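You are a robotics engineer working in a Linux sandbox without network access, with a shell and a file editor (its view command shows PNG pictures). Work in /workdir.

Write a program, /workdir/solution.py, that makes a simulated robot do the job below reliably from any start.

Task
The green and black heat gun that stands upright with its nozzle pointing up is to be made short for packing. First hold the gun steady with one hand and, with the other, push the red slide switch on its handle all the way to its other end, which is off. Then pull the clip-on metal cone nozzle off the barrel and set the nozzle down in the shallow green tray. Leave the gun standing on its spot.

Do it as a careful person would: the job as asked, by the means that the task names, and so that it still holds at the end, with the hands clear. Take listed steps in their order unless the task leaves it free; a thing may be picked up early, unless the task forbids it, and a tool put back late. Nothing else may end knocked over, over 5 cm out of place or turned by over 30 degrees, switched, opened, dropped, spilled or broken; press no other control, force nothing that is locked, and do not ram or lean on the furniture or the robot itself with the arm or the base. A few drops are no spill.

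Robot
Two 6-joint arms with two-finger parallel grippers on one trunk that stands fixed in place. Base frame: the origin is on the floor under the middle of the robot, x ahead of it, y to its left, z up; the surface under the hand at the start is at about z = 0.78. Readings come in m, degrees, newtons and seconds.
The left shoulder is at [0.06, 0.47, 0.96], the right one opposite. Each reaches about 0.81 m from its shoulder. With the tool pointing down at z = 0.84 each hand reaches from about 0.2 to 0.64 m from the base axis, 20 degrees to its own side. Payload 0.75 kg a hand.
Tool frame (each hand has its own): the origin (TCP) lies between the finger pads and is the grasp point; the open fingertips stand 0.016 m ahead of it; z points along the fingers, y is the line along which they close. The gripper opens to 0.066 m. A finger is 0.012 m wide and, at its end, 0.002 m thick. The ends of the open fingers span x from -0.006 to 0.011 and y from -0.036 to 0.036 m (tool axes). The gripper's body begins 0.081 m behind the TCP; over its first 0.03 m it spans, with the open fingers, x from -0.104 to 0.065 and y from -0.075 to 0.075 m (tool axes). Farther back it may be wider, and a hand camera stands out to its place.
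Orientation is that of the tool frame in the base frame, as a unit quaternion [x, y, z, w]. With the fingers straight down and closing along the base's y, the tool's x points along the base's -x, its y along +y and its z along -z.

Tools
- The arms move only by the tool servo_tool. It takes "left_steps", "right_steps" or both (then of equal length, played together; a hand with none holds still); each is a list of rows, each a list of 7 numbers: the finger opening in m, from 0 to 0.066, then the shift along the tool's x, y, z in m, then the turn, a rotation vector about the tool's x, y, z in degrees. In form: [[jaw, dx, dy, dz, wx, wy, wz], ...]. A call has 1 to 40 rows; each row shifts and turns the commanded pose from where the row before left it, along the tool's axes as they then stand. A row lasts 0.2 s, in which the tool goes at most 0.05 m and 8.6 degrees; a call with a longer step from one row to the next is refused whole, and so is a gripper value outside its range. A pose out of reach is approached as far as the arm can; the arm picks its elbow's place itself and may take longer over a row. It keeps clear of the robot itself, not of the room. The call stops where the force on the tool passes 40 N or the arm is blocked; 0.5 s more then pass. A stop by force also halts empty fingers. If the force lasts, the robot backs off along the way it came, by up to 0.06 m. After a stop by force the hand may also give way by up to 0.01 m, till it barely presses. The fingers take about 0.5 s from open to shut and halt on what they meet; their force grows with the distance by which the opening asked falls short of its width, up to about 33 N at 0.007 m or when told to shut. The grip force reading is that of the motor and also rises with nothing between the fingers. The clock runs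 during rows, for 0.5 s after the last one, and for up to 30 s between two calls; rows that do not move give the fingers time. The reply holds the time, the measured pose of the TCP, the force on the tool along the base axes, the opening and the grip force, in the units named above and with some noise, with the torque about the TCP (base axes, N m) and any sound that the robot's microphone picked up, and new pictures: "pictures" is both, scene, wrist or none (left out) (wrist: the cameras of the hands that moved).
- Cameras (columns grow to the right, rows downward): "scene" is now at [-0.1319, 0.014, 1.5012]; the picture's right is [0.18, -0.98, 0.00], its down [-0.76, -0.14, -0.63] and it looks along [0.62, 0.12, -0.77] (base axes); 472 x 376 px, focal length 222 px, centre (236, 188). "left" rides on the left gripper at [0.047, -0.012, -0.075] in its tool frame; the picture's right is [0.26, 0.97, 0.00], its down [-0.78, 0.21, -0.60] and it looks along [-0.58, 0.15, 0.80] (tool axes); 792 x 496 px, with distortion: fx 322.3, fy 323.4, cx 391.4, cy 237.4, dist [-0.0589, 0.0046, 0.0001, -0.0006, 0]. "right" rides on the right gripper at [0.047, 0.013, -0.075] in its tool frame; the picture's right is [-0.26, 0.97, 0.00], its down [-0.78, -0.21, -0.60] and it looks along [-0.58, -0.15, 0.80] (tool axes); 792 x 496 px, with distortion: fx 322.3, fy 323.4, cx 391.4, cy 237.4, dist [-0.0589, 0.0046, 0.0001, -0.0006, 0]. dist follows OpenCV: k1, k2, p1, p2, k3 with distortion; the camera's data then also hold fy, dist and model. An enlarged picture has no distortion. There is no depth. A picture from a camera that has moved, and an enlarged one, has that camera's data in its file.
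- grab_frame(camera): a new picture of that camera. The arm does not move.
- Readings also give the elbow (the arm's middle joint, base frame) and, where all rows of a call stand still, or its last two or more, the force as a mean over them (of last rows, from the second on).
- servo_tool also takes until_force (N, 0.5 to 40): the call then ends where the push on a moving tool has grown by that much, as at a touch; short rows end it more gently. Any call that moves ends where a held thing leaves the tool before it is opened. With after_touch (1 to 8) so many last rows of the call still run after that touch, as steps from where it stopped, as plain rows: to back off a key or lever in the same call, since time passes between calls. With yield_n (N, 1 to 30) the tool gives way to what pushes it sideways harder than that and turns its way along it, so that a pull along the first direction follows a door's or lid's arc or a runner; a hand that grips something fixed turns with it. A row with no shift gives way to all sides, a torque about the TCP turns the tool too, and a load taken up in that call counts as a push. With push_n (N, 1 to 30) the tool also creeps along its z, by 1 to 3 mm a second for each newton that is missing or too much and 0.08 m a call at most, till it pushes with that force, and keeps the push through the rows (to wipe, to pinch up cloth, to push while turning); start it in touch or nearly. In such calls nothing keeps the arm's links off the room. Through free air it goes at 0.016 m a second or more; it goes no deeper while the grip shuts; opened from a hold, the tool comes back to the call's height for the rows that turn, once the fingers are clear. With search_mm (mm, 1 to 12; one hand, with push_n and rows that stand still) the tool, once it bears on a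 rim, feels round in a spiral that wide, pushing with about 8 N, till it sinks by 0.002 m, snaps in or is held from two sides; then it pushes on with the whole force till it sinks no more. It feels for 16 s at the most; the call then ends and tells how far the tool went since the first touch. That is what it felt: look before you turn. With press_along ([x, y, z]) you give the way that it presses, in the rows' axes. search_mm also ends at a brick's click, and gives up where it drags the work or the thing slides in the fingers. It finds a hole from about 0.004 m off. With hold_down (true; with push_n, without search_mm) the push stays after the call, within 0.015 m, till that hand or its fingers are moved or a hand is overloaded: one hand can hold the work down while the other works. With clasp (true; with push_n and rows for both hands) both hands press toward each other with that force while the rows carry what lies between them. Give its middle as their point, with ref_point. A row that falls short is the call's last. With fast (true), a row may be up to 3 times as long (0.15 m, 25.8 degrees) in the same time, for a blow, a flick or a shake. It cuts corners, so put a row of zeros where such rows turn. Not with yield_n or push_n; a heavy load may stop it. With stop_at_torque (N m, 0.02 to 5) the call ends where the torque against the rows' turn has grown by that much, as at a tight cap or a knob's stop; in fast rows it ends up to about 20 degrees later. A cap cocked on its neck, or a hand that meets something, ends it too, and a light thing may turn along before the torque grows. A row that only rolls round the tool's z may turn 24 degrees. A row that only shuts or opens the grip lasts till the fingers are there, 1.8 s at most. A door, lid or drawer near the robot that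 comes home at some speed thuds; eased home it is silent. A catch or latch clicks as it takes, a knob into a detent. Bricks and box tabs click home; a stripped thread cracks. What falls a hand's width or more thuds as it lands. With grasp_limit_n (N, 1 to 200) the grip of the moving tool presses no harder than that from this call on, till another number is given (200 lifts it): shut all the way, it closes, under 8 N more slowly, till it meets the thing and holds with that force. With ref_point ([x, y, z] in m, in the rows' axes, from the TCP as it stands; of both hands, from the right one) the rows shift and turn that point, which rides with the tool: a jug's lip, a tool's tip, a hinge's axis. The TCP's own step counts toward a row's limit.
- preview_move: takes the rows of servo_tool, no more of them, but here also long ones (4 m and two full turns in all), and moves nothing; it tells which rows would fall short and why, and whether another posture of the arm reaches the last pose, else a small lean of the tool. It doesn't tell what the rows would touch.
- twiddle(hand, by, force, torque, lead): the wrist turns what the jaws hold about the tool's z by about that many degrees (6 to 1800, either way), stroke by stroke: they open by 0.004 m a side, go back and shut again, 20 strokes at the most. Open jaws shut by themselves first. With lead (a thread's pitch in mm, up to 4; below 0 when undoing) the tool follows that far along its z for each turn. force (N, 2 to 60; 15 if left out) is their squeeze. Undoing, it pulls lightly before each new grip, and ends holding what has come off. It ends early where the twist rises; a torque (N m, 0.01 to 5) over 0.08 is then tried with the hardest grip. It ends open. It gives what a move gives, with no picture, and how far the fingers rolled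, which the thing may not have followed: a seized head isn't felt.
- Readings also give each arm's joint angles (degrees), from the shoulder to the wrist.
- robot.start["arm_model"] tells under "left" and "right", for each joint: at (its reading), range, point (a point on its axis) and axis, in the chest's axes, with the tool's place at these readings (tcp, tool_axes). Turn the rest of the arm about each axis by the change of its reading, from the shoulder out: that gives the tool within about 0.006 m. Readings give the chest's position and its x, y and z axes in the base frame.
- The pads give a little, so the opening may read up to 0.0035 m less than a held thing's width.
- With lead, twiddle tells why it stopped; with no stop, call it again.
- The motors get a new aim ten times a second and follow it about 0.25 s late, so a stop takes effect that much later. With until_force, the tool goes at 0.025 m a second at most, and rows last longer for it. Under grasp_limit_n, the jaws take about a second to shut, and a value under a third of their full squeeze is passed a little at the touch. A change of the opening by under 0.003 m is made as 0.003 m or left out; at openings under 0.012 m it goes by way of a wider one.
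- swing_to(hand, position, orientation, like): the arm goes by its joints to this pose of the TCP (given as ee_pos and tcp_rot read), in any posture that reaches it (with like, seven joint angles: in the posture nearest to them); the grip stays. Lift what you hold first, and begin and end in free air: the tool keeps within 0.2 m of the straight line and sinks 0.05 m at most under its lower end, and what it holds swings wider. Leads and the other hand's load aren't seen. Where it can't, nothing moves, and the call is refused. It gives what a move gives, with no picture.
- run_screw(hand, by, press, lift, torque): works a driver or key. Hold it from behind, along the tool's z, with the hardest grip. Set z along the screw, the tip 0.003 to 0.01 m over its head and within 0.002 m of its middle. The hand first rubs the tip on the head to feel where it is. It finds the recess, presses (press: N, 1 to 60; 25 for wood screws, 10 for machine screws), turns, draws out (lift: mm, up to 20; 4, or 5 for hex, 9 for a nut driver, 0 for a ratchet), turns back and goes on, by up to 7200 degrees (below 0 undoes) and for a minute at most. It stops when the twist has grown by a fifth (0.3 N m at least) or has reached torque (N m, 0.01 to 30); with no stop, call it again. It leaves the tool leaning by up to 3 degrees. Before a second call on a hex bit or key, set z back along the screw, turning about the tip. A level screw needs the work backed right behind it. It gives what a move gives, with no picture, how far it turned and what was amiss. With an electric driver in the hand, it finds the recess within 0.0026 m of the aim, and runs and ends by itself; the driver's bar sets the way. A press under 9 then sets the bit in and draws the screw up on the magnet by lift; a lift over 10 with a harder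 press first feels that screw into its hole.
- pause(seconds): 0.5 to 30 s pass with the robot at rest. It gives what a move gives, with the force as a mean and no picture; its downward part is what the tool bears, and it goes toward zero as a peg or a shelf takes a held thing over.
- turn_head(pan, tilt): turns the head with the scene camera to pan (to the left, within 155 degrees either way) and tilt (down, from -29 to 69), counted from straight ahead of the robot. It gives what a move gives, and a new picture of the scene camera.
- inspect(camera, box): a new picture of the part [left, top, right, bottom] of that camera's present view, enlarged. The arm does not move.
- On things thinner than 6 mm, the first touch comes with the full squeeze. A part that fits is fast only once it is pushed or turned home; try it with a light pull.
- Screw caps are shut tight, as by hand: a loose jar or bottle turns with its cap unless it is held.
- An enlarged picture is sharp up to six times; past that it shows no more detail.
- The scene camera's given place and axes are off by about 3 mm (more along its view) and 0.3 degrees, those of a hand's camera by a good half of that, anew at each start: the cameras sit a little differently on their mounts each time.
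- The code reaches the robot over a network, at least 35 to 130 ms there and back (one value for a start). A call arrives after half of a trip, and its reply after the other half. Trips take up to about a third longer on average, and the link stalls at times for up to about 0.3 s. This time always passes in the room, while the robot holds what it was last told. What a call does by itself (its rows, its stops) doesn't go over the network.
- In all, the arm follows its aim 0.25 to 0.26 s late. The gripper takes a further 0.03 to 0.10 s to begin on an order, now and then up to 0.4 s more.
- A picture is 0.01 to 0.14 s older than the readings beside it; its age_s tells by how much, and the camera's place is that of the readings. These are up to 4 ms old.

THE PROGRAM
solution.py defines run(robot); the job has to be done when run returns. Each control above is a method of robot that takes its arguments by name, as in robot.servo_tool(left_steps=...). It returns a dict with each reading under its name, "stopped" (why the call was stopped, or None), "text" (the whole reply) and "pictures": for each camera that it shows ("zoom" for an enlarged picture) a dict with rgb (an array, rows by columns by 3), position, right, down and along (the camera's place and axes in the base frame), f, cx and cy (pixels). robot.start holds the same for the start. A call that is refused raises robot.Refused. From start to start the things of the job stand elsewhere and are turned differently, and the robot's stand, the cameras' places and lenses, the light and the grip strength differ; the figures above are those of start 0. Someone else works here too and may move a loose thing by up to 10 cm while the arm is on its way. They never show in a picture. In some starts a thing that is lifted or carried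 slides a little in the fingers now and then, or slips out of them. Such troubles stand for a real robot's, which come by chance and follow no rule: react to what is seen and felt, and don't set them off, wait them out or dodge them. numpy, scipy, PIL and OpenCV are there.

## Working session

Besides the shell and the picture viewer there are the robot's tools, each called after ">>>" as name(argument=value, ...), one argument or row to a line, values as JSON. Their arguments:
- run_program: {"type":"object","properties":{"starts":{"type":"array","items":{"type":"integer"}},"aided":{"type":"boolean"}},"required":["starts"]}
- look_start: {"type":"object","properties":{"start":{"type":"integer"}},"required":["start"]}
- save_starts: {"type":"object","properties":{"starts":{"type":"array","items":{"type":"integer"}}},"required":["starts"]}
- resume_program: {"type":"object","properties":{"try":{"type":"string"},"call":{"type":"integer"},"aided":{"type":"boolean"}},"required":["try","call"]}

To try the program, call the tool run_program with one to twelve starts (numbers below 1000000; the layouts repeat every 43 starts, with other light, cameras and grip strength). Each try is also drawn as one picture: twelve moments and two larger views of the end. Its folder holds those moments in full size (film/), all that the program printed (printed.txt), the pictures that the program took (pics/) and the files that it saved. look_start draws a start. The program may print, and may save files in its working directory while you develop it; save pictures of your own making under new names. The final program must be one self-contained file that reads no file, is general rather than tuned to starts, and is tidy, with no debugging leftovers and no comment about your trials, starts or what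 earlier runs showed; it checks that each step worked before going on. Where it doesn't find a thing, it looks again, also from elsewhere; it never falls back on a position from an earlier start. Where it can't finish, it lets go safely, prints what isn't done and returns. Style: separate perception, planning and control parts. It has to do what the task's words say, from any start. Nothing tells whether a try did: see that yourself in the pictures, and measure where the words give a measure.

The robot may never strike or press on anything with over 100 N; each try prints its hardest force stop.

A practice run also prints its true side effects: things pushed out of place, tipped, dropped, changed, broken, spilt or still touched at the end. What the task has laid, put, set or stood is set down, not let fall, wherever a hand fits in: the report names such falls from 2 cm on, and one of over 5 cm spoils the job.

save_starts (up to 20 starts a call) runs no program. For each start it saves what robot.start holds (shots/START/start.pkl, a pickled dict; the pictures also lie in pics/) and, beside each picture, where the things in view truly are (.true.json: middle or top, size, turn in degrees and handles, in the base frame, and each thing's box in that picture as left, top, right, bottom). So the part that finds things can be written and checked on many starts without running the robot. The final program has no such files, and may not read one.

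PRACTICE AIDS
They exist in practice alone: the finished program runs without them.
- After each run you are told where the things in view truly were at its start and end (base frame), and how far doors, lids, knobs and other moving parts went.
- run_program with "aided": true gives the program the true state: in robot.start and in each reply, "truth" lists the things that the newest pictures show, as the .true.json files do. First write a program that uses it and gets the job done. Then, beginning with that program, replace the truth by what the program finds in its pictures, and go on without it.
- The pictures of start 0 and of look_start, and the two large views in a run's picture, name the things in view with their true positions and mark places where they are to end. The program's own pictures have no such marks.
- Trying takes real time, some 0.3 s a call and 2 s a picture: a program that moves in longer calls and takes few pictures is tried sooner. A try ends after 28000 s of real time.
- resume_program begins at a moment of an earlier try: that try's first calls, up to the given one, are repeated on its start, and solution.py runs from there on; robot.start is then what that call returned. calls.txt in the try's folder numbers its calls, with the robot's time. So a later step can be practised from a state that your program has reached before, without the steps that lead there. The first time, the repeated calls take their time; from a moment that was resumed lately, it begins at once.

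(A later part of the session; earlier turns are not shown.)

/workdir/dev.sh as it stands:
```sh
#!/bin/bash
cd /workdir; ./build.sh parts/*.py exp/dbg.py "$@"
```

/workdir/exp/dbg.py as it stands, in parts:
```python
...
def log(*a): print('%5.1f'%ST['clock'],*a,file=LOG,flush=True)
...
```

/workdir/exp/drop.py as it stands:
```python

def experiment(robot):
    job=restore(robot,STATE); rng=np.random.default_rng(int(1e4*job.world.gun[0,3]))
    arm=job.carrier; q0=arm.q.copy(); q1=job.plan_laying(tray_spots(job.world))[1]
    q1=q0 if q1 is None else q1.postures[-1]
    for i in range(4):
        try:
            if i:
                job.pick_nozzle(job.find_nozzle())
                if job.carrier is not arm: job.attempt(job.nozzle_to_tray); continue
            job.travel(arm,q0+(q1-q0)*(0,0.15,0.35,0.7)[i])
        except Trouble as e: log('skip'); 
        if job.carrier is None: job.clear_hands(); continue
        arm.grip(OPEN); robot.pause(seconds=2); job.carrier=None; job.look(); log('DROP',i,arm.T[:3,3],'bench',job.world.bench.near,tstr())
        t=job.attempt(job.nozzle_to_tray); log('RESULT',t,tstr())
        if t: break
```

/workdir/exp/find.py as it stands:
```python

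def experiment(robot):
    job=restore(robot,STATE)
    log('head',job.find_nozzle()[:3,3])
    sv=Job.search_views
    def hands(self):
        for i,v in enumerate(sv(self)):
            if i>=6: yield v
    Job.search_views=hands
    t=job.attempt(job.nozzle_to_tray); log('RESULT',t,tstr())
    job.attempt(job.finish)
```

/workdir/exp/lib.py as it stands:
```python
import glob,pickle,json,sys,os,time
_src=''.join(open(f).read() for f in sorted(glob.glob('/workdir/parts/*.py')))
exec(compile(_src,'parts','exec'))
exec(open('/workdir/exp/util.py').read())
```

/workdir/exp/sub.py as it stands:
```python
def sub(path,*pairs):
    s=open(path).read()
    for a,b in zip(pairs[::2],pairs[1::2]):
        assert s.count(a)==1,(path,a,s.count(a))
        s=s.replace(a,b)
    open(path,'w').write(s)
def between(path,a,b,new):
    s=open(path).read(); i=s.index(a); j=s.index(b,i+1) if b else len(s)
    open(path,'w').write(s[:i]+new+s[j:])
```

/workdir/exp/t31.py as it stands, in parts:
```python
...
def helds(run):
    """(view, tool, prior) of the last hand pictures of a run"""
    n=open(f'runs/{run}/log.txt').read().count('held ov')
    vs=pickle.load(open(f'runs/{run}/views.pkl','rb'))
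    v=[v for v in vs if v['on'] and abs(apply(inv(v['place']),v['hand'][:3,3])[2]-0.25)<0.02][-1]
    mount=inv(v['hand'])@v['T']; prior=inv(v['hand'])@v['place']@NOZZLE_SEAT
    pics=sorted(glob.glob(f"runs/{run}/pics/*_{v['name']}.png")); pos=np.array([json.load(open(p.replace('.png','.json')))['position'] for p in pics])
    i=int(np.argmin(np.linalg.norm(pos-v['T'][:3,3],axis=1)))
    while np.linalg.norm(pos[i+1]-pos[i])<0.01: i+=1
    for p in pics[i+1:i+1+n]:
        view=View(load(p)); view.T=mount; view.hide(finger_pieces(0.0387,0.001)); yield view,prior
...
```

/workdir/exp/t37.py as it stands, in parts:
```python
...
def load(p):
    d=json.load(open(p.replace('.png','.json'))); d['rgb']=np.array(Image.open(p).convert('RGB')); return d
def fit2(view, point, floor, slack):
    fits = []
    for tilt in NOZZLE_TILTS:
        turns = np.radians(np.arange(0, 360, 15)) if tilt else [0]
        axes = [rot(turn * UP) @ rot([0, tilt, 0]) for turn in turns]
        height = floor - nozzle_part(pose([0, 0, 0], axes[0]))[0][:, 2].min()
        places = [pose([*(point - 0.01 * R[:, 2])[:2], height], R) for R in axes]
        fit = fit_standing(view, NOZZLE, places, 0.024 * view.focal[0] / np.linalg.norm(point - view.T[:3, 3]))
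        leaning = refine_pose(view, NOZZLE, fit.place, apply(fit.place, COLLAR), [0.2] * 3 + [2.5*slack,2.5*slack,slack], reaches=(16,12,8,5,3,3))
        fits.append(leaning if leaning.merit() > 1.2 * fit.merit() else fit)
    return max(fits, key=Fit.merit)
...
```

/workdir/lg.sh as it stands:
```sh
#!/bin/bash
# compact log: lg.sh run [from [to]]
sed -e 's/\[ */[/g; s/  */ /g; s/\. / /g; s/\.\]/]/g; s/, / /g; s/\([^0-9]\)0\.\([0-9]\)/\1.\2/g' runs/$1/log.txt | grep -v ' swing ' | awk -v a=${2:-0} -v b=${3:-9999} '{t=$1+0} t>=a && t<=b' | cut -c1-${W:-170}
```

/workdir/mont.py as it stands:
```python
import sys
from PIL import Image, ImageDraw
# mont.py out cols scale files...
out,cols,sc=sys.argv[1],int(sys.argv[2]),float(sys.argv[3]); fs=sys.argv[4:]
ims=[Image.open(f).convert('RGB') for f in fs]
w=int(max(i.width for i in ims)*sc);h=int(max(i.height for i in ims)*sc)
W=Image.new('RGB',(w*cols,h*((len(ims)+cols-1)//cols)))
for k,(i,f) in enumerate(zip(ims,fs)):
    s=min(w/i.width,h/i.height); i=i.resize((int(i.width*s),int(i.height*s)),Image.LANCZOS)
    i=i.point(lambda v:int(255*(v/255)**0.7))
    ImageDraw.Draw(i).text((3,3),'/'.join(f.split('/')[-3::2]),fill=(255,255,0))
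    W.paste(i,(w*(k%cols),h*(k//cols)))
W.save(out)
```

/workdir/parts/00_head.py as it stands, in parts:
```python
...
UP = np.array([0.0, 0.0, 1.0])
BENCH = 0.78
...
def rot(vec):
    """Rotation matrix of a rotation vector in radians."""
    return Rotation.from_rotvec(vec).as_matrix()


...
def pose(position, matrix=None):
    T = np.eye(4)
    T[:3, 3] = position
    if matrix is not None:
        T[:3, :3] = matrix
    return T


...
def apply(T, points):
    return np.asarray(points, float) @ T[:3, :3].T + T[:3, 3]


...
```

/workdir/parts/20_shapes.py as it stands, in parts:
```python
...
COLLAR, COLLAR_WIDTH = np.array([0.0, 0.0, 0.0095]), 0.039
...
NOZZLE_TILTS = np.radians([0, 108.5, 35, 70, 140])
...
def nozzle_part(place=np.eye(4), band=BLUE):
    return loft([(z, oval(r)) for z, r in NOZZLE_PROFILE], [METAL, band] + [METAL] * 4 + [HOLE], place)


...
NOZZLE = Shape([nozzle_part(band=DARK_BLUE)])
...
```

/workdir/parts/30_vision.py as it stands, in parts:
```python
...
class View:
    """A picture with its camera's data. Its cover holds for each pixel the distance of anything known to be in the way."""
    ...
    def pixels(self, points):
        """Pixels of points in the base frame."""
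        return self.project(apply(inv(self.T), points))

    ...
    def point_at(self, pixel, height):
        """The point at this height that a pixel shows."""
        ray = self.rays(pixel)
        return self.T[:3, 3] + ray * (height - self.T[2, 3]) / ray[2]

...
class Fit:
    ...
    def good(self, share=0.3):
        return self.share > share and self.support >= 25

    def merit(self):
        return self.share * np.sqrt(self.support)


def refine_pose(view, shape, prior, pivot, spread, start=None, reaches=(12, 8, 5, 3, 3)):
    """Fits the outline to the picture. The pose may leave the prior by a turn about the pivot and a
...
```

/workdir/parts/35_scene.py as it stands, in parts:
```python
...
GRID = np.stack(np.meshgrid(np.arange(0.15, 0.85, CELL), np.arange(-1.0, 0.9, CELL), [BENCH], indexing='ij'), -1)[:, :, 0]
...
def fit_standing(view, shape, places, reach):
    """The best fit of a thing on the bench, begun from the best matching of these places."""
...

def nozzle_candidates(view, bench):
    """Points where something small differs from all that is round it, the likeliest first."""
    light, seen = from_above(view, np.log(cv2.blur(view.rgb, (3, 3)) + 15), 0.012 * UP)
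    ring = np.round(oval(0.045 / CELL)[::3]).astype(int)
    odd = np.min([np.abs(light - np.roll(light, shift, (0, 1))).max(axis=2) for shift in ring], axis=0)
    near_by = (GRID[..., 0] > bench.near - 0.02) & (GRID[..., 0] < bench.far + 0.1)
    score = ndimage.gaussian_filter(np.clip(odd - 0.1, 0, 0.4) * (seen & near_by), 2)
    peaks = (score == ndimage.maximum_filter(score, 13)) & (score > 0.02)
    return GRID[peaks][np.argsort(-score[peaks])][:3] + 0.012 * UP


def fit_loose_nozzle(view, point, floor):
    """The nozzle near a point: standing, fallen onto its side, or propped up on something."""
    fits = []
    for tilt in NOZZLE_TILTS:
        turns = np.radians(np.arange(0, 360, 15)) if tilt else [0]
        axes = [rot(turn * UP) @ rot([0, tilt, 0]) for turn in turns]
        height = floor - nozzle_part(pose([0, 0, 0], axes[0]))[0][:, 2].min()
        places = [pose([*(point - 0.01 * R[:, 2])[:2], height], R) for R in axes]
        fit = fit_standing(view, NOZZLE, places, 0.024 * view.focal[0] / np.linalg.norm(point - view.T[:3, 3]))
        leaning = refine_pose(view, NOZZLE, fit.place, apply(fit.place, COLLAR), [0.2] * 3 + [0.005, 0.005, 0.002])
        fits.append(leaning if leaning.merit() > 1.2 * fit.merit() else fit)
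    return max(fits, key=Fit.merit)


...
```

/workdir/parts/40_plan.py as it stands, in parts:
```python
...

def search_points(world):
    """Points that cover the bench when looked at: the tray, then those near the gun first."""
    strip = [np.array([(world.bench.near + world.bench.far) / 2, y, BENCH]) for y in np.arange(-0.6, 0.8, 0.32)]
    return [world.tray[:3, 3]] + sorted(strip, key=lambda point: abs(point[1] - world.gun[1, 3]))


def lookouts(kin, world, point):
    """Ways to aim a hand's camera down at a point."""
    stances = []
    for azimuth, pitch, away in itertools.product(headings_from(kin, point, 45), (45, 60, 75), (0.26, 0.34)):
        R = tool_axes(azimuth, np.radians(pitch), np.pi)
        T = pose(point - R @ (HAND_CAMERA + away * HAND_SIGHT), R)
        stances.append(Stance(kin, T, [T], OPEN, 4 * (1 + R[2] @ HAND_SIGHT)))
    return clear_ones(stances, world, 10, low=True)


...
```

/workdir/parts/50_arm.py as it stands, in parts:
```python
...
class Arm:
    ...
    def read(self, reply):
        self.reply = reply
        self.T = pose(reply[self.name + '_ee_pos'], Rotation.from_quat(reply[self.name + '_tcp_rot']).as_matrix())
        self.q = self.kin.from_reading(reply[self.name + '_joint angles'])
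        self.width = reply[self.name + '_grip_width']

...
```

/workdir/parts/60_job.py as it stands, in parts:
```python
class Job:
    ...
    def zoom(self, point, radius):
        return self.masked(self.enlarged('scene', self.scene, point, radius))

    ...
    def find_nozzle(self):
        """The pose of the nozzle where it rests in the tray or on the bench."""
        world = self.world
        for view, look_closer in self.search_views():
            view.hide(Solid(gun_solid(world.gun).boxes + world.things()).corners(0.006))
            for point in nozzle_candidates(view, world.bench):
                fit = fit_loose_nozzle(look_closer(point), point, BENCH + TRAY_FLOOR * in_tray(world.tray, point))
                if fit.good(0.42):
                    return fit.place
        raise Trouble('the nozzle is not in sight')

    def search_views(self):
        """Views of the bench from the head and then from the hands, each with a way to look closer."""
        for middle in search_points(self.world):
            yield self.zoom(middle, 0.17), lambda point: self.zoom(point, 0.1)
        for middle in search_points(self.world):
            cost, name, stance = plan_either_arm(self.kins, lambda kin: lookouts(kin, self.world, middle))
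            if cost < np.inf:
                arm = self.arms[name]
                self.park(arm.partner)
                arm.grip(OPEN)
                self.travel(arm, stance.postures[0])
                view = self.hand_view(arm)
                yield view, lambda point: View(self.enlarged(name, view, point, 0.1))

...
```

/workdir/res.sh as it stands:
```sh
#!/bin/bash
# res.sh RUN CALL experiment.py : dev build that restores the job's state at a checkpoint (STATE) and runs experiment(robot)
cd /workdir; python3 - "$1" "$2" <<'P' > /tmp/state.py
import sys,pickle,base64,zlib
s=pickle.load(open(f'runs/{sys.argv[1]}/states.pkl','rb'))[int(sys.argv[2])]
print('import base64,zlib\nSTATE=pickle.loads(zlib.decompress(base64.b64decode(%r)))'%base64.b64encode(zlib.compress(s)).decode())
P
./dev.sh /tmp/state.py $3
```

View /workdir/m1.png

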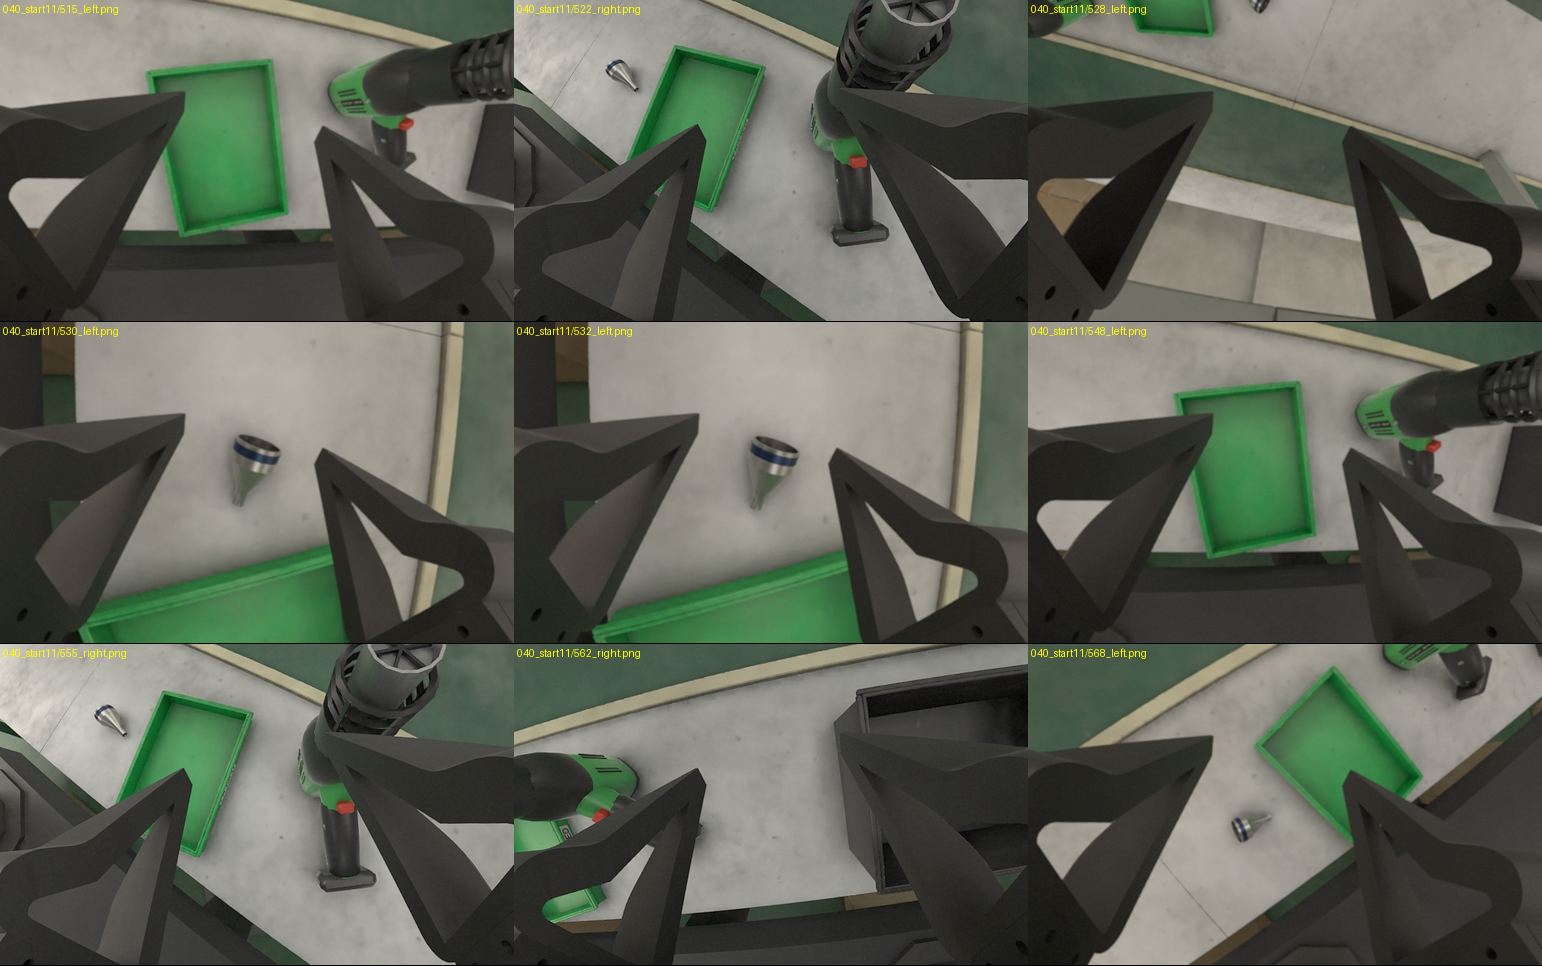

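```bash
cd /workdir && cat > /tmp/e.py <<'E'
exec(open('exp/sub.py').read())
sub('parts/35_scene.py','''def nozzle_candidates(view, bench):
    """Points where something small differs from all that is round it, the likeliest first."""''','''def nozzle_candidates(view, bench, middle):
    """Points not far from a middle where something small differs from all round it, the likeliest first."""''',
'''    near_by = (GRID[..., 0] > bench.near - 0.02) & (GRID[..., 0] < bench.far + 0.1)
''','''    near_by = (GRID[..., 0] > bench.near - 0.02) & (GRID[..., 0] < bench.far + 0.1) & (np.abs(GRID - middle)[..., 1] < 0.19)
''','[0.2] * 3 + [0.005, 0.005, 0.002]','[0.2] * 3 + [0.01, 0.01, 0.006]')
between('parts/40_plan.py','def search_points','def lookouts','''def search_points(world, spacing):
    """Points to look at along the bench: the tray, then those near the gun first."""
    strip = [np.array([(world.bench.near + world.bench.far) / 2, y, BENCH]) for y in np.arange(-0.6, 0.7, spacing)]
    return [world.tray[:3, 3]] + sorted(strip, key=lambda point: abs(point[1] - world.gun[1, 3]))


''')
sub('parts/60_job.py','for view, look_closer in self.search_views():','for middle, view, look_closer in self.search_views():',
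'nozzle_candidates(view, world.bench)','nozzle_candidates(view, world.bench, middle)','fit.good(0.42)','fit.good(0.46)',
'''        """Views of the bench from the head and then from the hands, each with a way to look closer."""
        for middle in search_points(self.world):
            yield self.zoom''','''        """Places on the bench with views of them, from the head and then from the hands, and ways to look closer."""
        for middle in search_points(self.world, 0.32):
            yield middle, self.zoom''','for middle in search_points(self.world):','for middle in search_points(self.world, 0.16):','yield view, lambda','yield middle, view, lambda')
E
python3 /tmp/e.py && ./res.sh 039_start11 347 exp/find.py
```

```text
(no output)
```

>>> resume_program(
  try="039_start11",
  call=452,
  aided=true,
)

```text
start 11: the program ran to its end; ended at 756 s after 190 calls; force stops 0; side effects: gun stand/cap was dropped, not set down; picture: runs/041_start11/film.png
truly, at the start (base frame, m): standing heat gun middle [0.417, -0.046, 0.906], turned -49.0 degrees; standing heat gun switch middle [0.409, -0.053, 0.868], slid to 0.016 (shut 0.0, open 0.016); clip-on cone nozzle middle [0.466, -0.004, 1.046], turned -49.0 degrees; passed tray top [0.334, 0.227, 0.784], turned 13.0 degrees; passed tray middle [0.334, 0.227, 0.795], turned 13.0 degrees
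truly, at the end (base frame, m): standing heat gun middle [0.416, -0.05, 0.906], turned -49.0 degrees; standing heat gun switch middle [0.42, -0.047, 0.874], slid to 0.0 (shut 0.0, open 0.016); clip-on cone nozzle middle [0.407, 0.245, 0.814], turned -37.0 degrees; passed tray top [0.355, 0.198, 0.784], turned 13.0 degrees; parts tray middle [0.39, -0.516, 0.84], turned 89.0 degrees
truly, parts that move: standing heat gun switch slides from 0 (shut) to 16 (open) mm: 16 at the start, 0 to 16 on the way, 0 at the end
trouble: the left arm was stopped: stopped (left hand): the held thing left the tool; the commanded pose is now the measured one
```

```bash
cd /workdir && python3 rep.py 041; W=150 ./lg.sh 041_start11 | grep -vE "clear_hands|survey|scene ov|fingers|grip.* .066" | sed 's/g\[.*sw.0//' | head -90
```

```text
041_start11 ongun:0.31 ongun:0.33 PICK L2.1 t132/180 <575.8 STOP stopped (left hand): the held thing left the tool; the commanded pose is now the measured > [575.8 the left arm was stopped: stopped (left hand): the] ongun:0.34 PICK L1.4 t110/108 t32/34 T t17/17 =>  None n[0.407, 0.245, 0.814] t0 end755.6
 .0 find_nozzle call 1
 .0 nozzle ov 1 .25 26 [.5058 .1688 .8085] [.9127 .2228 .3426]  n[.357 .378 .795] t108
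 .0 nozzle ov 2 .76 93 [.3562 .3781 .7962] [-.2509 -.9083 -.3347]  n[.357 .378 .795] t108
 .0 head [.3638 .4054 .8062]
470.7 on gun False [('.31' 53) ('.31' 59) ('.31' 64)]
470.7 on gun False [('.28' 49) ('.28' 53) ('.33' 68)]
470.7 find_nozzle call 8
477.5 nozzle ov 4 .32 46 [.4469 .2848 .7941] [-.9365 -.1543 -.315 ]  n[.357 .378 .795] t108
477.5 nozzle ov 5 .19 26 [.2476 .0345 .7941] [.8685 -.3812 -.3168]  n[.357 .378 .795] t108
477.5 nozzle ov 6 .20 30 [.2525 .2813 .8061] [.6296 -.13 -.766 ]  n[.357 .378 .795] t108
492.3 nozzle ov 7 .25 40 [.3397 -.0745 .8084] [.7268 .5953 .3426]  n[.357 .378 .795] t108
492.3 nozzle ov 8 .20 31 [.2223 .1012 .8155] [.296 -.4337 .851 ]  n[.357 .378 .795] t108
492.3 nozzle ov 9 .23 32 [.4156 -.0415 .794 ] [.4814 -.817 -.3173]  n[.357 .378 .795] t108
505.9 nozzle ov 10 .21 29 [.1938 -.1605 .794 ] [.216 .9235 -.3171]  n[.357 .378 .795] t108
505.9 nozzle ov 11 .23 36 [.1892 .0043 .8033] [.2184 -.1758 .9599]  n[.357 .378 .795] t108
505.9 nozzle ov 12 .16 24 [.1898 -.2634 .7946] [-.7131 .6271 -.3136]  n[.357 .378 .795] t108
519.9 nozzle ov 13 .22 29 [.2107 .0156 .8085] [-.4537 -.5216 -.7225]  n[.357 .378 .795] t108
519.9 nozzle ov 14 .18 29 [.2553 .2845 .806 ] [.6366 -.0928 -.7656]  n[.357 .378 .795] t108
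519.9 nozzle ov 15 .21 24 [.6116 .325 .8097] [.9107 -.0676 .4074]  n[.357 .378 .795] t108
533.5 nozzle ov 16 .25 35 [.5876 -.3073 .8083] [.9375 -.0609 .3425]  n[.357 .378 .795] t108
533.5 nozzle ov 17 .24 34 [.5447 -.1761 .7941] [-.9479 .0057 -.3185]  n[.357 .378 .795] t108
533.5 nozzle ov 18 .28 42 [.5488 -.1325 .7935] [-.9152 .0537 -.3994]  n[.357 .378 .795] t108
547.9 nozzle ov 19 .59 82 [.3634 .3902 .8009] [-.3013 -.8789 -.3698]  n[.357 .378 .795] t108
547.9 pick_nozzle call 49
547.9 approach left 2.1(az68 p38 r-3) q[39 27 126 123 -64 -26]
558.2 ov 20 l .65 75 3 [-4.6 -13.1 2.1] [-0 .3 -.7] F [3 -3 4] 
559.9 ov 21 l .57 89 1 [-0 -1 -1.9] [.2 .1 -.2] F [2 -4 6] 
563.6 ov 22 l .51 92 1 [.4 1.8 -1.2] [.7 -.1 -.1] F [-7 11 5] 
565.0 ov 23 l .43 92 1 [-1.2 -1 -1.3] [.5 -.1 -.5] F [3 -4 5] 
569.4 ov 24 l .48 117 1 [-.5 -.5 -.3] [-2 .2 .5] F [4 -2 -12] 
569.4 arrived call 69  n[.357 .378 .795] t108
571.0 grip left .0 .0383 33.0  n[.356 .378 .795] t108
573.2 lay_nozzle call 71
573.2 held ov 25 .67 107 tilt 132 [6.7 -1.1 0 ] z .8781  n[.362 .39 .828] t180
573.2 laying 3.7 3.7(az-87 p50 r180) q[25 23 127 79 35 49] [-.0003 .0053 .0175]
575.8 ! 73 swing_to stopped (left hand): the held thing left the tool; the commanded pose is now the measured one None
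575.8 TROUBLE the left arm was stopped: stopped (left hand): the held thing left the tool; the commanded pose is now the measured one g[.416 -.05 .906
585.6 on gun False [('.34' 58) ('.26' 49) ('.32' 65)]
585.6 find_nozzle call 81
592.2 nozzle ov 28 .31 44 [.4467 .2848 .7941] [-.9372 -.1494 -.3151]  n[.371 .422 .795] t109
592.2 nozzle ov 29 .17 24 [.2493 .0341 .7941] [.8648 -.3893 -.317 ]  n[.371 .422 .795] t109
592.2 nozzle ov 30 .19 28 [.2536 .2998 .8084] [-.1467 .9286 .341 ]  n[.371 .422 .795] t109
607.5 nozzle ov 31 .25 41 [.3375 -.0912 .8084] [.7282 -.5941 .3418]  n[.371 .422 .795] t109
607.5 nozzle ov 32 .24 36 [.1795 .0725 .8097] [-.8997 .0089 .4365]  n[.371 .422 .795] t109
607.5 nozzle ov 33 .22 30 [.4149 -.0424 .794 ] [.5384 -.7807 -.3172]  n[.371 .422 .795] t109
622.0 nozzle ov 34 .17 26 [.193 -.1595 .7939] [.2404 .9435 -.2282]  n[.371 .422 .795] t109
622.0 nozzle ov 35 .15 24 [.2259 -.2655 .806 ] [.588 -.2602 -.7659]  n[.371 .422 .795] t109
622.0 nozzle ov 36 .22 34 [.2013 .0359 .8231] [-.8509 .0358 .5242]  n[.371 .422 .795] t109
636.2 nozzle ov 37 .24 35 [.232 .0293 .7923] [-.279 .876 -.3934]  n[.371 .422 .795] t109
636.2 nozzle ov 38 .24 35 [.2664 .2919 .791 ] [.8708 -.0327 -.4905]  n[.371 .422 .795] t109
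636.2 nozzle ov 39 .21 25 [.5975 .3377 .807 ] [-.5684 .7567 .3229]  n[.371 .422 .795] t109
650.1 nozzle ov 40 .32 44 [.5943 -.3107 .795 ] [.915 -.0557 .3995]  n[.371 .422 .795] t109
650.1 nozzle ov 41 .27 42 [.6012 -.1415 .8017] [.9174 -.0582 .3937]  n[.371 .422 .795] t109
650.1 nozzle ov 42 .25 37 [.5949 -.1797 .8084] [.9386 -.0327 .3435]  n[.371 .422 .795] t109
664.5 nozzle ov 43 .22 30 [.35 .4336 .8085] [-.8554 .389 .3421]  n[.371 .422 .795] t109
664.5 nozzle ov 44 .36 26 [.5953 .4387 .7941] [-.3956 -.8619 -.3173]  n[.371 .422 .795] t109
664.5 nozzle ov 45 .20 32 [.2453 .3125 .8085] [-.2691 .9003 .342 ]  n[.371 .422 .795] t109
678.0 nozzle ov 46 .20 33 [.2212 -.4824 .8084] [-.3036 -.8894 .3419]  n[.371 .422 .795] t109
678.0 nozzle ov 47 .30 42 [.2962 -.2779 .81 ] [.0389 .8891 .456 ]  n[.371 .422 .795] t109
678.0 nozzle ov 48 .36 50 [.5636 -.2895 .7817] [-.899 .054 -.4347]  n[.371 .422 .795] t109
691.8 nozzle ov 49 .58 74 [.367 .4414 .7965] [-.3165 -.8777 -.3598]  n[.371 .422 .795] t109
691.8 pick_nozzle call 134
691.8 approach left 1.4(az68 p54 r178) q[24 18 133 -55 46 -40]
699.5 ov 50 l .72 68 3 [7.1 -23 1.8] [-.5 -.3 -2.5] F [2 -1 6] 
701.3 ov 51 l .61 73 1 [-.1 -.3 .4] [-.6 .3 -.1] F [-9 5 5] 
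702.9 ov 52 l .72 100 1 [-1.6 -.2 .1] [.3 -.1 .2] F [3 -3 7] 
705.3 ov 53 l .70 112 1 [-.7 -.5 .5] [-.3 .1 -.1] F [-2 0 -6] 
709.7 ov 54 l .61 114 1 [-1.1 -0 -0 ] [-.5 .1 0 ] F [2 0 -9] 
709.7 arrived call 151  n[.371 .422 .795] t109
711.3 grip left .0 .0386 33.5  n[.372 .422 .796] t108
713.5 lay_nozzle call 153
713.5 held ov 55 .75 97 tilt 110 [3.1 -1 -.1] z .8702  n[.369 .421 .861] t108
713.5 laying 2.2 2.2(az41 p40 r-0) q[56 36 107 -59 62 138] [.0514 .0268 .0208]
720.0 held ov 56 .54 71 tilt 32 [4 -1 -.1] z .8794  n[.415 .253 .89] t34
735.3 touched True [.4057 .2329 .8032] .0383  n[.409 .248 .819] t17
735.3 held ov 57 .59 79 tilt 17 [2.8 -1.7 0 ] z .8032  n[.409 .248 .819] t17
736.9 press left [0 0 0] z .8037 [0 1 2] .0383  n[.409 .247 .819] t17
739.3 press left [0 0 0] z .8038 [-2 4 1] .0661  n[.407 .245 .814] t0
745.2 find_nozzle call 180
750.0 nozzle ov 59 .51 59 [.4191 .2472 .8154] [-.0569 -.0387 .9976]  n[.407 .245 .814] t0
750.0 RESULT None  n[.407 .245 .814] t0
755.6 end cpu 126  n[.407 .245 .814] t0
```

```bash
cd /workdir && ./res.sh 038_start26 107 exp/drop.py
```

```text
(no output)
```

>>> resume_program(
  try="038_start26",
  call=107,
  aided=true,
)

```text
start 26: the program ran to its end; ended at 520 s after 417 calls; force stops 0; side effects: gun stand/cap tipped; gun stand/cap was dropped, not set down; clip-on cone nozzle was let fall 18 cm into its place; picture: runs/042_start26/film.png
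truly, at the start (base frame, m): standing heat gun middle [0.446, -0.088, 0.906], turned -38.0 degrees; standing heat gun switch middle [0.439, -0.096, 0.868], slid to 0.016 (shut 0.0, open 0.016); clip-on cone nozzle middle [0.486, -0.037, 1.046], turned -38.0 degrees; passed tray top [0.406, 0.224, 0.784], turned 82.0 degrees; passed tray middle [0.406, 0.224, 0.795], turned 82.0 degrees
truly, at the end (base frame, m): standing heat gun middle [0.447, -0.09, 0.906], turned -38.0 degrees; standing heat gun switch middle [0.449, -0.086, 0.874], slid to 0.0 (shut 0.0, open 0.016); clip-on cone nozzle middle [0.467, 0.198, 0.799], turned 179.0 degrees; passed tray top [0.405, 0.213, 0.784], turned 82.0 degrees; passed tray middle [0.405, 0.213, 0.795], turned 82.0 degrees; parts tray middle [0.39, -0.418, 0.84], turned 89.0 degrees
truly, parts that move: standing heat gun switch slides from 0 (shut) to 16 (open) mm: 16 at the start, -0 to 16 on the way, 0 at the end
trouble: the left camera does not show the work where it should be
trouble: the left camera does not show the work where it should be
trouble: the left camera does not show the work where it should be
trouble: the left camera does not show the work where it should be
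trouble: the left camera does not show the work where it should be
trouble: the left camera does not show the work where it should be
trouble: the left camera does not show the work where it should be
```

```bash
cd /workdir && python3 rep.py 042 | sed 's/ongun:0\.[0-3][0-9]//g'; ./res.sh 038_start30 114 exp/drop.py
```

```text
042_start26 <103.7 thud> 
   DROP n[0.402, -0.004, 0.795] t109   PICK L4.8 t112/107 t26/20 T t6/0 =>  None n[0.386, 0.181, 0.814] t0 PICK L0.5 <220.4 thud> 
   DROP n[0.391, 0.048, 0.795] t109  PICK L4.3 t104/109 t41/36 T t37/31 t12/5 =>  None n[0.384, 0.185, 0.814] t0 PICK L0.5 <313.4 thud> 
   DROP n[0.447, 0.298, 0.799] t109  PICK L7.8 t109/109 t41/36 T t8/0 =>  None n[0.376, 0.177, 0.814] t0 PICK L0.5 <400.9 thud> 
   DROP n[0.467, 0.198, 0.799] t109  PICK L6.8 [415.0 the left camera does not show the work where it sh]  PICK L7.7 [431.5 the left camera does not show the work where it sh]  PICK L8.8 [447.7 the left camera does not show the work where it sh]  PICK L9.5 [464.3 the left camera does not show the work where it sh]  PICK L7.7 [480.8 the left camera does not show the work where it sh]  PICK L10.6 [502.7 the left camera does not show the work where it sh]  PICK L11.3 [519.5 the left camera does not show the work where it sh] =>  the left camera does not show the work where it should be n[0.467, 0.198, 0.799] t109 end519.5
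```

>>> resume_program(
  try="038_start30",
  call=114,
  aided=true,
)

```text
start 30: the program ran to its end; ended at 351 s after 219 calls; force stops 0; side effects: none; picture: runs/043_start30/film.png
truly, at the start (base frame, m): standing heat gun middle [0.334, -0.148, 0.906], turned 105.0 degrees; standing heat gun switch middle [0.344, -0.146, 0.868], slid to 0.016 (shut 0.0, open 0.016); clip-on cone nozzle middle [0.271, -0.165, 1.046], turned 105.0 degrees; passed tray top [0.358, 0.071, 0.784], turned 37.0 degrees
truly, at the end (base frame, m): standing heat gun middle [0.332, -0.15, 0.906], turned 103.0 degrees; clip-on cone nozzle middle [0.37, 0.065, 0.814], turned -7.0 degrees; passed tray top [0.382, 0.084, 0.784], turned 37.0 degrees; parts tray middle [0.39, -0.597, 0.84], turned 90.0 degrees
truly, parts that move: standing heat gun switch slides from 0 (shut) to 16 (open) mm: 16 at the start, -0 to 16 on the way, 0 at the end
```

```bash
cd /workdir && python3 rep.py 043 | sed 's/ongun:0\.[0-3][0-9]//g'
```

```text
043_start30 <116.4 thud, thud> 
   DROP n[0.351, -0.325, 0.795] t109   PICK R1.6 t111/108 t25/28 T t17/19 =>  None n[0.359, 0.046, 0.814] t0 PICK L0.8 t2/1 t1/2 T t3/3 PICK L0.7 t6/1 t7/9 T t3/3 PICK L0.7 t1/4 t1/10 T t16/7 end349.7
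```

```bash
cd /workdir && W=150 ./lg.sh 042_start26 401 | grep -E " ov |approach" | grep -v "scene" | sed 's/g\[.*sw.0//'
```

```text
406.9 nozzle ov 67 .58 54 [.4449 .1807 .8102] [.617 .1802 -.7661]  n[.467 .198 .799] t109
406.9 approach left 6.8(az-118 p47 r-152) q[22 39 89 47 67 30]
415.0 ov 68 l .26 23 3 [19.9 26.6 -9.5] [2.2 -1.9 .1] F [-18 6 2] 
423.4 nozzle ov 71 .59 45 [.4448 .1806 .8102] [.6194 .1715 -.7661]  n[.467 .198 .799] t109
423.4 approach left 7.7(az-119 p47 r-152) q[22 39 89 47 68 30]
431.5 ov 72 l .17 16 3 [21.1 28.1 -8 ] [3.4 -1.7 1.2] F [-18 5 2] 
439.7 nozzle ov 75 .59 45 [.4447 .1806 .8102] [.6192 .1738 -.7657]  n[.467 .198 .799] t109
439.7 approach left 8.8(az-119 p47 r-152) q[22 39 89 47 67 30]
447.7 ov 76 l .23 23 3 [17.2 8.4 3.9] [1.6 .7 2.2] F [-18 5 1] 
456.2 nozzle ov 79 .53 52 [.4436 .1798 .812 ] [.6237 .1607 -.765 ]  n[.467 .198 .799] t109
456.2 approach left 9.5(az-129 p50 r-157) q[23 42 82 40 74 33]
464.3 ov 80 l .13 12 3 [13.4 8.5 -5 ] [1.6 -.9 .8] F [-20 7 0] 
472.6 nozzle ov 83 .60 48 [.4431 .1813 .8146] [.6438 .2266 -.7308]  n[.467 .198 .799] t109
472.6 approach left 7.7(az-137 p41 r16) q[22 47 75 44 86 -146]
480.8 ov 84 l .13 14 3 [-.8 5.5 10.4] [-.7 .7 -.8] F [-25 7 0] 
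489.9 nozzle ov 87 .43 49 [.4456 .1736 .8206] [-.3071 -.4466 .8404]  n[.467 .198 .799] t109
489.9 nozzle ov 88 .31 34 [.3166 .1151 .8129] [.6156 -.3454 .7083]  n[.467 .198 .799] t109
489.9 nozzle ov 89 .25 27 [.3405 .313 .8085] [.936 -.0836 .3421]  n[.467 .198 .799] t109
489.9 nozzle ov 90 .68 54 [.4419 .1811 .8122] [.5778 .2185 -.7864]  n[.467 .198 .799] t109
489.9 approach left 10.6(az-118 p47 r-155) q[21 38 90 48 67 33]
502.7 ov 91 l .18 17 3 [12.6 17.4 -7.8] [2 -.7 .5] F [-16 5 2] 
510.8 nozzle ov 94 .62 50 [.4429 .1805 .8119] [.6051 .1888 -.7735]  n[.467 .198 .799] t109
510.8 approach left 11.3(az-126 p50 r23) q[23 40 85 42 72 -145]
519.5 ov 95 l .20 21 3 [15 -13.3 35.9] [-3.8 1.2 .9] F [-19 7 1] 
```

```bash
cd /workdir && python3 mont.py m1.png 3 0.75 runs/042_start26/ov0{67,90,68}.jpg; grep -n "4[01][0-9]\.[0-9] s" runs/042_start26/calls.txt | sed -n '1,14p' | tr '\n' ';'; ls runs/042_start26/pics | tail -3
```

```text
403:403 400.9 s servo_tool;404:404 403.4 s pause;405:405 403.5 s grab_frame;406:406 405.8 s swing_to;407:407 406.9 s turn_head;408:408 407.1 s inspect;409:409 408.3 s inspect;410:410 408.4 s inspect;411:411 408.5 s inspect;412:412 411.1 s grab_frame;413:413 412.2 s swing_to;414:414 414.0 s swing_to;415:415 414.0 s grab_frame;416:416 415.0 s servo_tool;560_left.png
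562_left.json
562_left.png
```

View /workdir/m1.png

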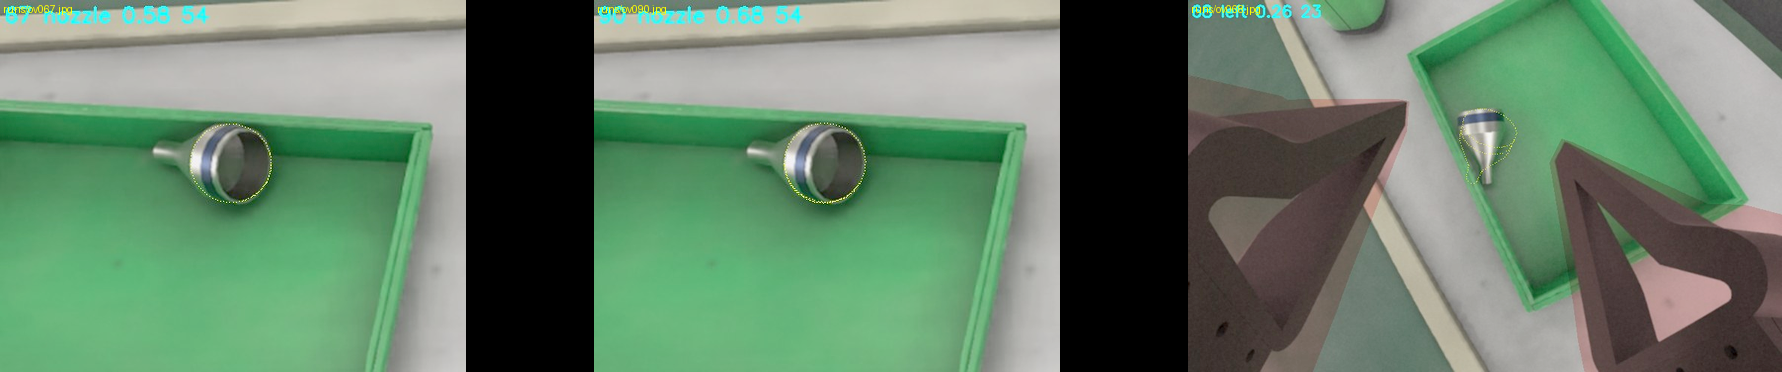

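```bash
cd /workdir && cat > exp/t38.py <<'E'
exec(open('exp/t37.py').read().split("def fit2")[0])
import re
def cases(run):
    # close zooms that contain the true nozzle, from the log
    out=[]; truth=[(l.split()[0],eval(l.split(' n')[-1].split(' t')[0]),int(l.split(' t')[-1])) for l in open(f'runs/{run}/log.txt') if 'nozzle ov' in l]
    seen=set()
    for p in sorted(glob.glob(f'runs/{run}/pics/*zoom.png')):
        d=json.load(open(p.replace('.png','.json'))); d['rgb']=np.zeros((8,8,3)); w=View(d); w.size=np.array(Image.open(p).size)
        for t,n,tilt in {(0,tuple(n),tilt) for _,n,tilt in truth}:
            n=np.array(n); scale=w.focal[0]/np.linalg.norm(n-w.T[:3,3])
            if np.linalg.norm(w.pixels(n)-w.size/2)<60 and abs(w.size[1]/scale-.2)<.02: out.append((p,n,tilt))
    return out
C=[c for r in sys.argv[1:] for c in cases(r)]
for p,n,tilt in C:
    v=View(load(p)); point=v.point_at(v.size/2,BENCH+.012); floor=BENCH+.004*(n[2]>.797 and tilt>90 or n[2]>.812); out=[]
    for tl in NOZZLE_TILTS:
        turns = np.radians(np.arange(0, 360, 15)) if tl else [0]
        axes = [rot(turn * UP) @ rot([0, tl, 0]) for turn in turns]
        height = floor - nozzle_part(pose([0, 0, 0], axes[0]))[0][:, 2].min()
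        places = [pose([*(point - 0.01 * R[:, 2])[:2], height], R) for R in axes]
        fit = fit_standing(v, NOZZLE, places, 0.024 * v.focal[0] / np.linalg.norm(point - v.T[:3, 3]))
        le = refine_pose(v, NOZZLE, fit.place, apply(fit.place, COLLAR), [0.2] * 3 + [0.01, 0.01, 0.006])
        out.append('%.2f/%.1f/%.1f(%2.0f)'%(fit.share,fit.merit(),le.merit(),1000*np.linalg.norm(apply(fit.place,.03*UP)-n)))
    print(p[5:16],p[-12:-9],tilt,*out,flush=True)
E
python3 exp/t38.py 042_start26 043_start30
```

```text
042_start26 151 109 0.21/1.0/1.0(19) 0.71/6.1/5.6( 8) 0.25/1.3/1.6(28) 0.39/2.4/2.6(46) 0.26/1.4/0.7(20)
042_start26 218 0 0.68/6.0/5.9( 6) 0.50/3.5/2.8(17) 0.33/2.0/1.9( 9) 0.24/1.2/1.7( 7) 0.51/3.3/2.9(19)
042_start26 218 0 0.68/6.0/5.9( 8) 0.50/3.5/2.8(17) 0.33/2.0/1.9(10) 0.24/1.2/1.7( 5) 0.51/3.3/2.9(20)
042_start26 218 0 0.68/6.0/5.9( 6) 0.50/3.5/2.8(23) 0.33/2.0/1.9( 7) 0.24/1.2/1.7( 6) 0.51/3.3/2.9(10)
042_start26 220 0 0.73/6.7/6.8( 6) 0.49/3.4/3.9(17) 0.34/2.0/1.8(10) 0.23/1.1/0.7(16) 0.47/2.9/3.7(19)
042_start26 220 0 0.73/6.7/6.8( 8) 0.49/3.4/3.9(17) 0.34/2.0/1.8(12) 0.23/1.1/0.7(17) 0.47/2.9/3.7(20)
042_start26 220 0 0.73/6.7/6.8( 6) 0.49/3.4/3.9(23) 0.34/2.0/1.8(10) 0.23/1.1/0.7( 8) 0.47/2.9/3.7(10)
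042_start26 261 109 0.36/2.2/4.3(23) 0.70/5.9/6.0( 6) 0.56/4.4/3.7(40) 0.26/1.4/1.8(37) 0.56/4.1/3.5(30)
042_start26 320 0 0.69/6.1/6.4( 7) 0.18/0.8/0.6(63) 0.35/2.2/2.5(10) 0.26/1.4/1.1( 6) 0.46/3.1/3.7(21)
042_start26 320 0 0.69/6.1/6.4(11) 0.18/0.8/0.6(65) 0.35/2.2/2.5(13) 0.26/1.4/1.1( 7) 0.46/3.1/3.7(24)
042_start26 320 0 0.69/6.1/6.4( 9) 0.18/0.8/0.6(57) 0.35/2.2/2.5(11) 0.26/1.4/1.1( 6) 0.46/3.1/3.7(16)
042_start26 322 0 0.72/6.4/7.2( 7) 0.18/0.8/0.7(64) 0.34/2.1/3.0(13) 0.26/1.4/1.4( 5) 0.48/3.0/3.2(19)
042_start26 322 0 0.72/6.4/7.2(11) 0.18/0.8/0.7(66) 0.34/2.1/3.0(17) 0.26/1.4/1.4( 6) 0.48/3.0/3.2(21)
042_start26 322 0 0.72/6.4/7.2( 9) 0.18/0.8/0.7(58) 0.34/2.1/3.0(14) 0.26/1.4/1.4( 6) 0.48/3.0/3.2(12)
042_start26 360 109 0.17/0.8/0.9(22) 0.79/7.4/7.0( 8) 0.38/2.5/2.3(37) 0.40/2.8/3.0(24) 0.25/1.3/1.2(38)
042_start26 418 0 0.62/5.2/5.4( 8) 0.21/1.0/1.1(64) 0.29/1.7/2.4(10) 0.26/1.3/1.3( 6) 0.42/2.7/3.7(19)
042_start26 420 0 0.65/5.6/6.5( 8) 0.20/0.9/0.9(64) 0.33/2.0/2.6(13) 0.30/1.6/1.6(17) 0.46/3.1/4.0(21)
042_start26 450 109 0.13/0.5/0.0(21) 0.36/2.2/1.6( 9) 0.35/2.2/3.6(38) 0.30/1.8/2.5(40) 0.30/1.5/2.5(37)
042_start26 467 109 0.00/0.0/0.4(18) 0.33/1.9/1.5( 9) 0.38/2.5/2.9(38) 0.27/1.5/1.6(38) 0.38/2.1/1.3(38)
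042_start26 484 109 0.14/0.6/0.5(21) 0.39/2.5/1.4( 9) 0.37/2.4/2.7(38) 0.29/1.7/2.0(39) 0.37/1.6/2.3(38)
042_start26 501 109 0.10/0.3/0.0(18) 0.34/2.0/2.0( 9) 0.36/2.3/3.3(37) 0.25/1.3/3.0(39) 0.40/2.1/1.4(39)
042_start26 518 109 0.00/0.0/0.0(18) 0.42/2.7/1.6( 9) 0.32/1.9/2.5(37) 0.30/1.6/1.8(15) 0.34/1.9/1.9(37)
042_start26 535 109 0.09/0.3/0.3(20) 0.37/2.3/1.7( 9) 0.38/2.5/3.1(37) 0.30/1.6/1.7(15) 0.30/1.6/2.1(38)
042_start26 539 109 0.00/0.0/0.0(18) 0.33/1.9/1.7( 9) 0.37/2.4/3.2(38) 0.38/2.3/1.2(14) 0.38/1.7/0.9(38)
042_start26 556 109 0.00/0.0/0.5(18) 0.33/1.9/2.3( 9) 0.32/1.9/2.4(38) 0.33/2.0/1.4(39) 0.31/1.7/1.4(38)
043_start30 157 109 0.21/1.0/2.5(30) 0.81/7.3/6.3( 5) 0.52/3.7/2.8(38) 0.37/2.5/3.1(51) 0.50/2.5/2.1(33)
043_start30 209 0 0.66/5.7/5.8(18) 0.53/3.9/3.3(24) 0.34/2.1/2.5(20) 0.28/1.5/1.4(14) 0.47/3.0/3.3(24)
043_start30 209 0 0.66/5.7/5.8( 4) 0.53/3.9/3.3(19) 0.34/2.1/2.5( 7) 0.28/1.5/1.4( 2) 0.47/3.0/3.3(13)
043_start30 211 0 0.67/5.7/5.6(18) 0.54/4.0/2.5(24) 0.36/2.3/2.9(18) 0.28/1.5/1.4(14) 0.49/3.2/3.5(25)
043_start30 211 0 0.67/5.7/5.6( 4) 0.54/4.0/2.5(19) 0.36/2.3/2.9( 7) 0.28/1.5/1.4( 2) 0.49/3.2/3.5(14)
043_start30 261 0 0.63/5.3/4.9(11) 0.50/3.6/3.4(19) 0.33/2.0/2.2(14) 0.28/1.6/1.3(26) 0.38/2.3/3.7(22)
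043_start30 261 0 0.63/5.3/4.9(15) 0.50/3.6/3.4(18) 0.33/2.0/2.2(17) 0.28/1.6/1.3(33) 0.38/2.3/3.7(26)
043_start30 261 0 0.63/5.3/4.9( 5) 0.50/3.6/3.4(19) 0.33/2.0/2.2( 9) 0.28/1.6/1.3(26) 0.38/2.3/3.7(16)
043_start30 261 0 0.63/5.3/4.9(10) 0.50/3.6/3.4(23) 0.33/2.0/2.2(10) 0.28/1.6/1.3(32) 0.38/2.3/3.7(13)
043_start30 263 0 0.64/5.4/5.5(11) 0.50/3.6/3.1(19) 0.31/1.8/2.0(13) 0.25/1.3/1.7(26) 0.41/2.6/2.4(19)
043_start30 263 0 0.64/5.4/5.5(15) 0.50/3.6/3.1(17) 0.31/1.8/2.0(16) 0.25/1.3/1.7(33) 0.41/2.6/2.4(26)
043_start30 263 0 0.64/5.4/5.5( 5) 0.50/3.6/3.1(18) 0.31/1.8/2.0( 8) 0.25/1.3/1.7(25) 0.41/2.6/2.4(17)
043_start30 263 0 0.64/5.4/5.5(10) 0.50/3.6/3.1(23) 0.31/1.8/2.0(11) 0.25/1.3/1.7(32) 0.41/2.6/2.4(23)
043_start30 316 0 0.70/6.1/5.6( 5) 0.49/3.4/2.5(19) 0.36/2.3/2.1( 8) 0.30/1.7/1.3( 3) 0.40/2.5/4.0(14)
043_start30 316 0 0.70/6.1/5.6(10) 0.49/3.4/2.5(16) 0.36/2.3/2.1(12) 0.30/1.7/1.3( 9) 0.40/2.5/4.0(21)
043_start30 316 0 0.70/6.1/5.6( 2) 0.49/3.4/2.5(20) 0.36/2.3/2.1( 6) 0.30/1.7/1.3( 7) 0.40/2.5/4.0(12)
043_start30 316 0 0.70/6.1/5.6(16) 0.49/3.4/2.5(27) 0.36/2.3/2.1(16) 0.30/1.7/1.3(21) 0.40/2.5/4.0(20)
043_start30 318 0 0.64/5.3/5.7( 5) 0.48/3.3/3.0(19) 0.35/2.2/2.4( 7) 0.31/1.7/1.7( 4) 0.39/2.5/2.9(24)
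043_start30 318 0 0.64/5.3/5.7(10) 0.48/3.3/3.0(16) 0.35/2.2/2.4(11) 0.31/1.7/1.7( 8) 0.39/2.5/2.9(29)
043_start30 318 0 0.64/5.3/5.7( 2) 0.48/3.3/3.0(20) 0.35/2.2/2.4( 6) 0.31/1.7/1.7( 4) 0.39/2.5/2.9(19)
043_start30 318 0 0.64/5.3/5.7(16) 0.48/3.3/3.0(27) 0.35/2.2/2.4(18) 0.31/1.7/1.7(17) 0.39/2.5/2.9(13)
043_start30 368 0 0.65/5.5/5.2( 7) 0.48/3.3/3.4(23) 0.34/2.1/2.4( 6) 0.24/1.2/1.4( 5) 0.40/2.5/3.1( 9)
043_start30 368 0 0.65/5.5/5.2( 5) 0.48/3.3/3.4(18) 0.34/2.1/2.4( 8) 0.24/1.2/1.4( 3) 0.40/2.5/3.1(16)
043_start30 368 0 0.65/5.5/5.2( 6) 0.48/3.3/3.4(24) 0.34/2.1/2.4( 9) 0.24/1.2/1.4( 9) 0.40/2.5/3.1( 9)
043_start30 368 0 0.65/5.5/5.2(17) 0.48/3.3/3.4(30) 0.34/2.1/2.4(21) 0.24/1.2/1.4(22) 0.40/2.5/3.1(20)
```

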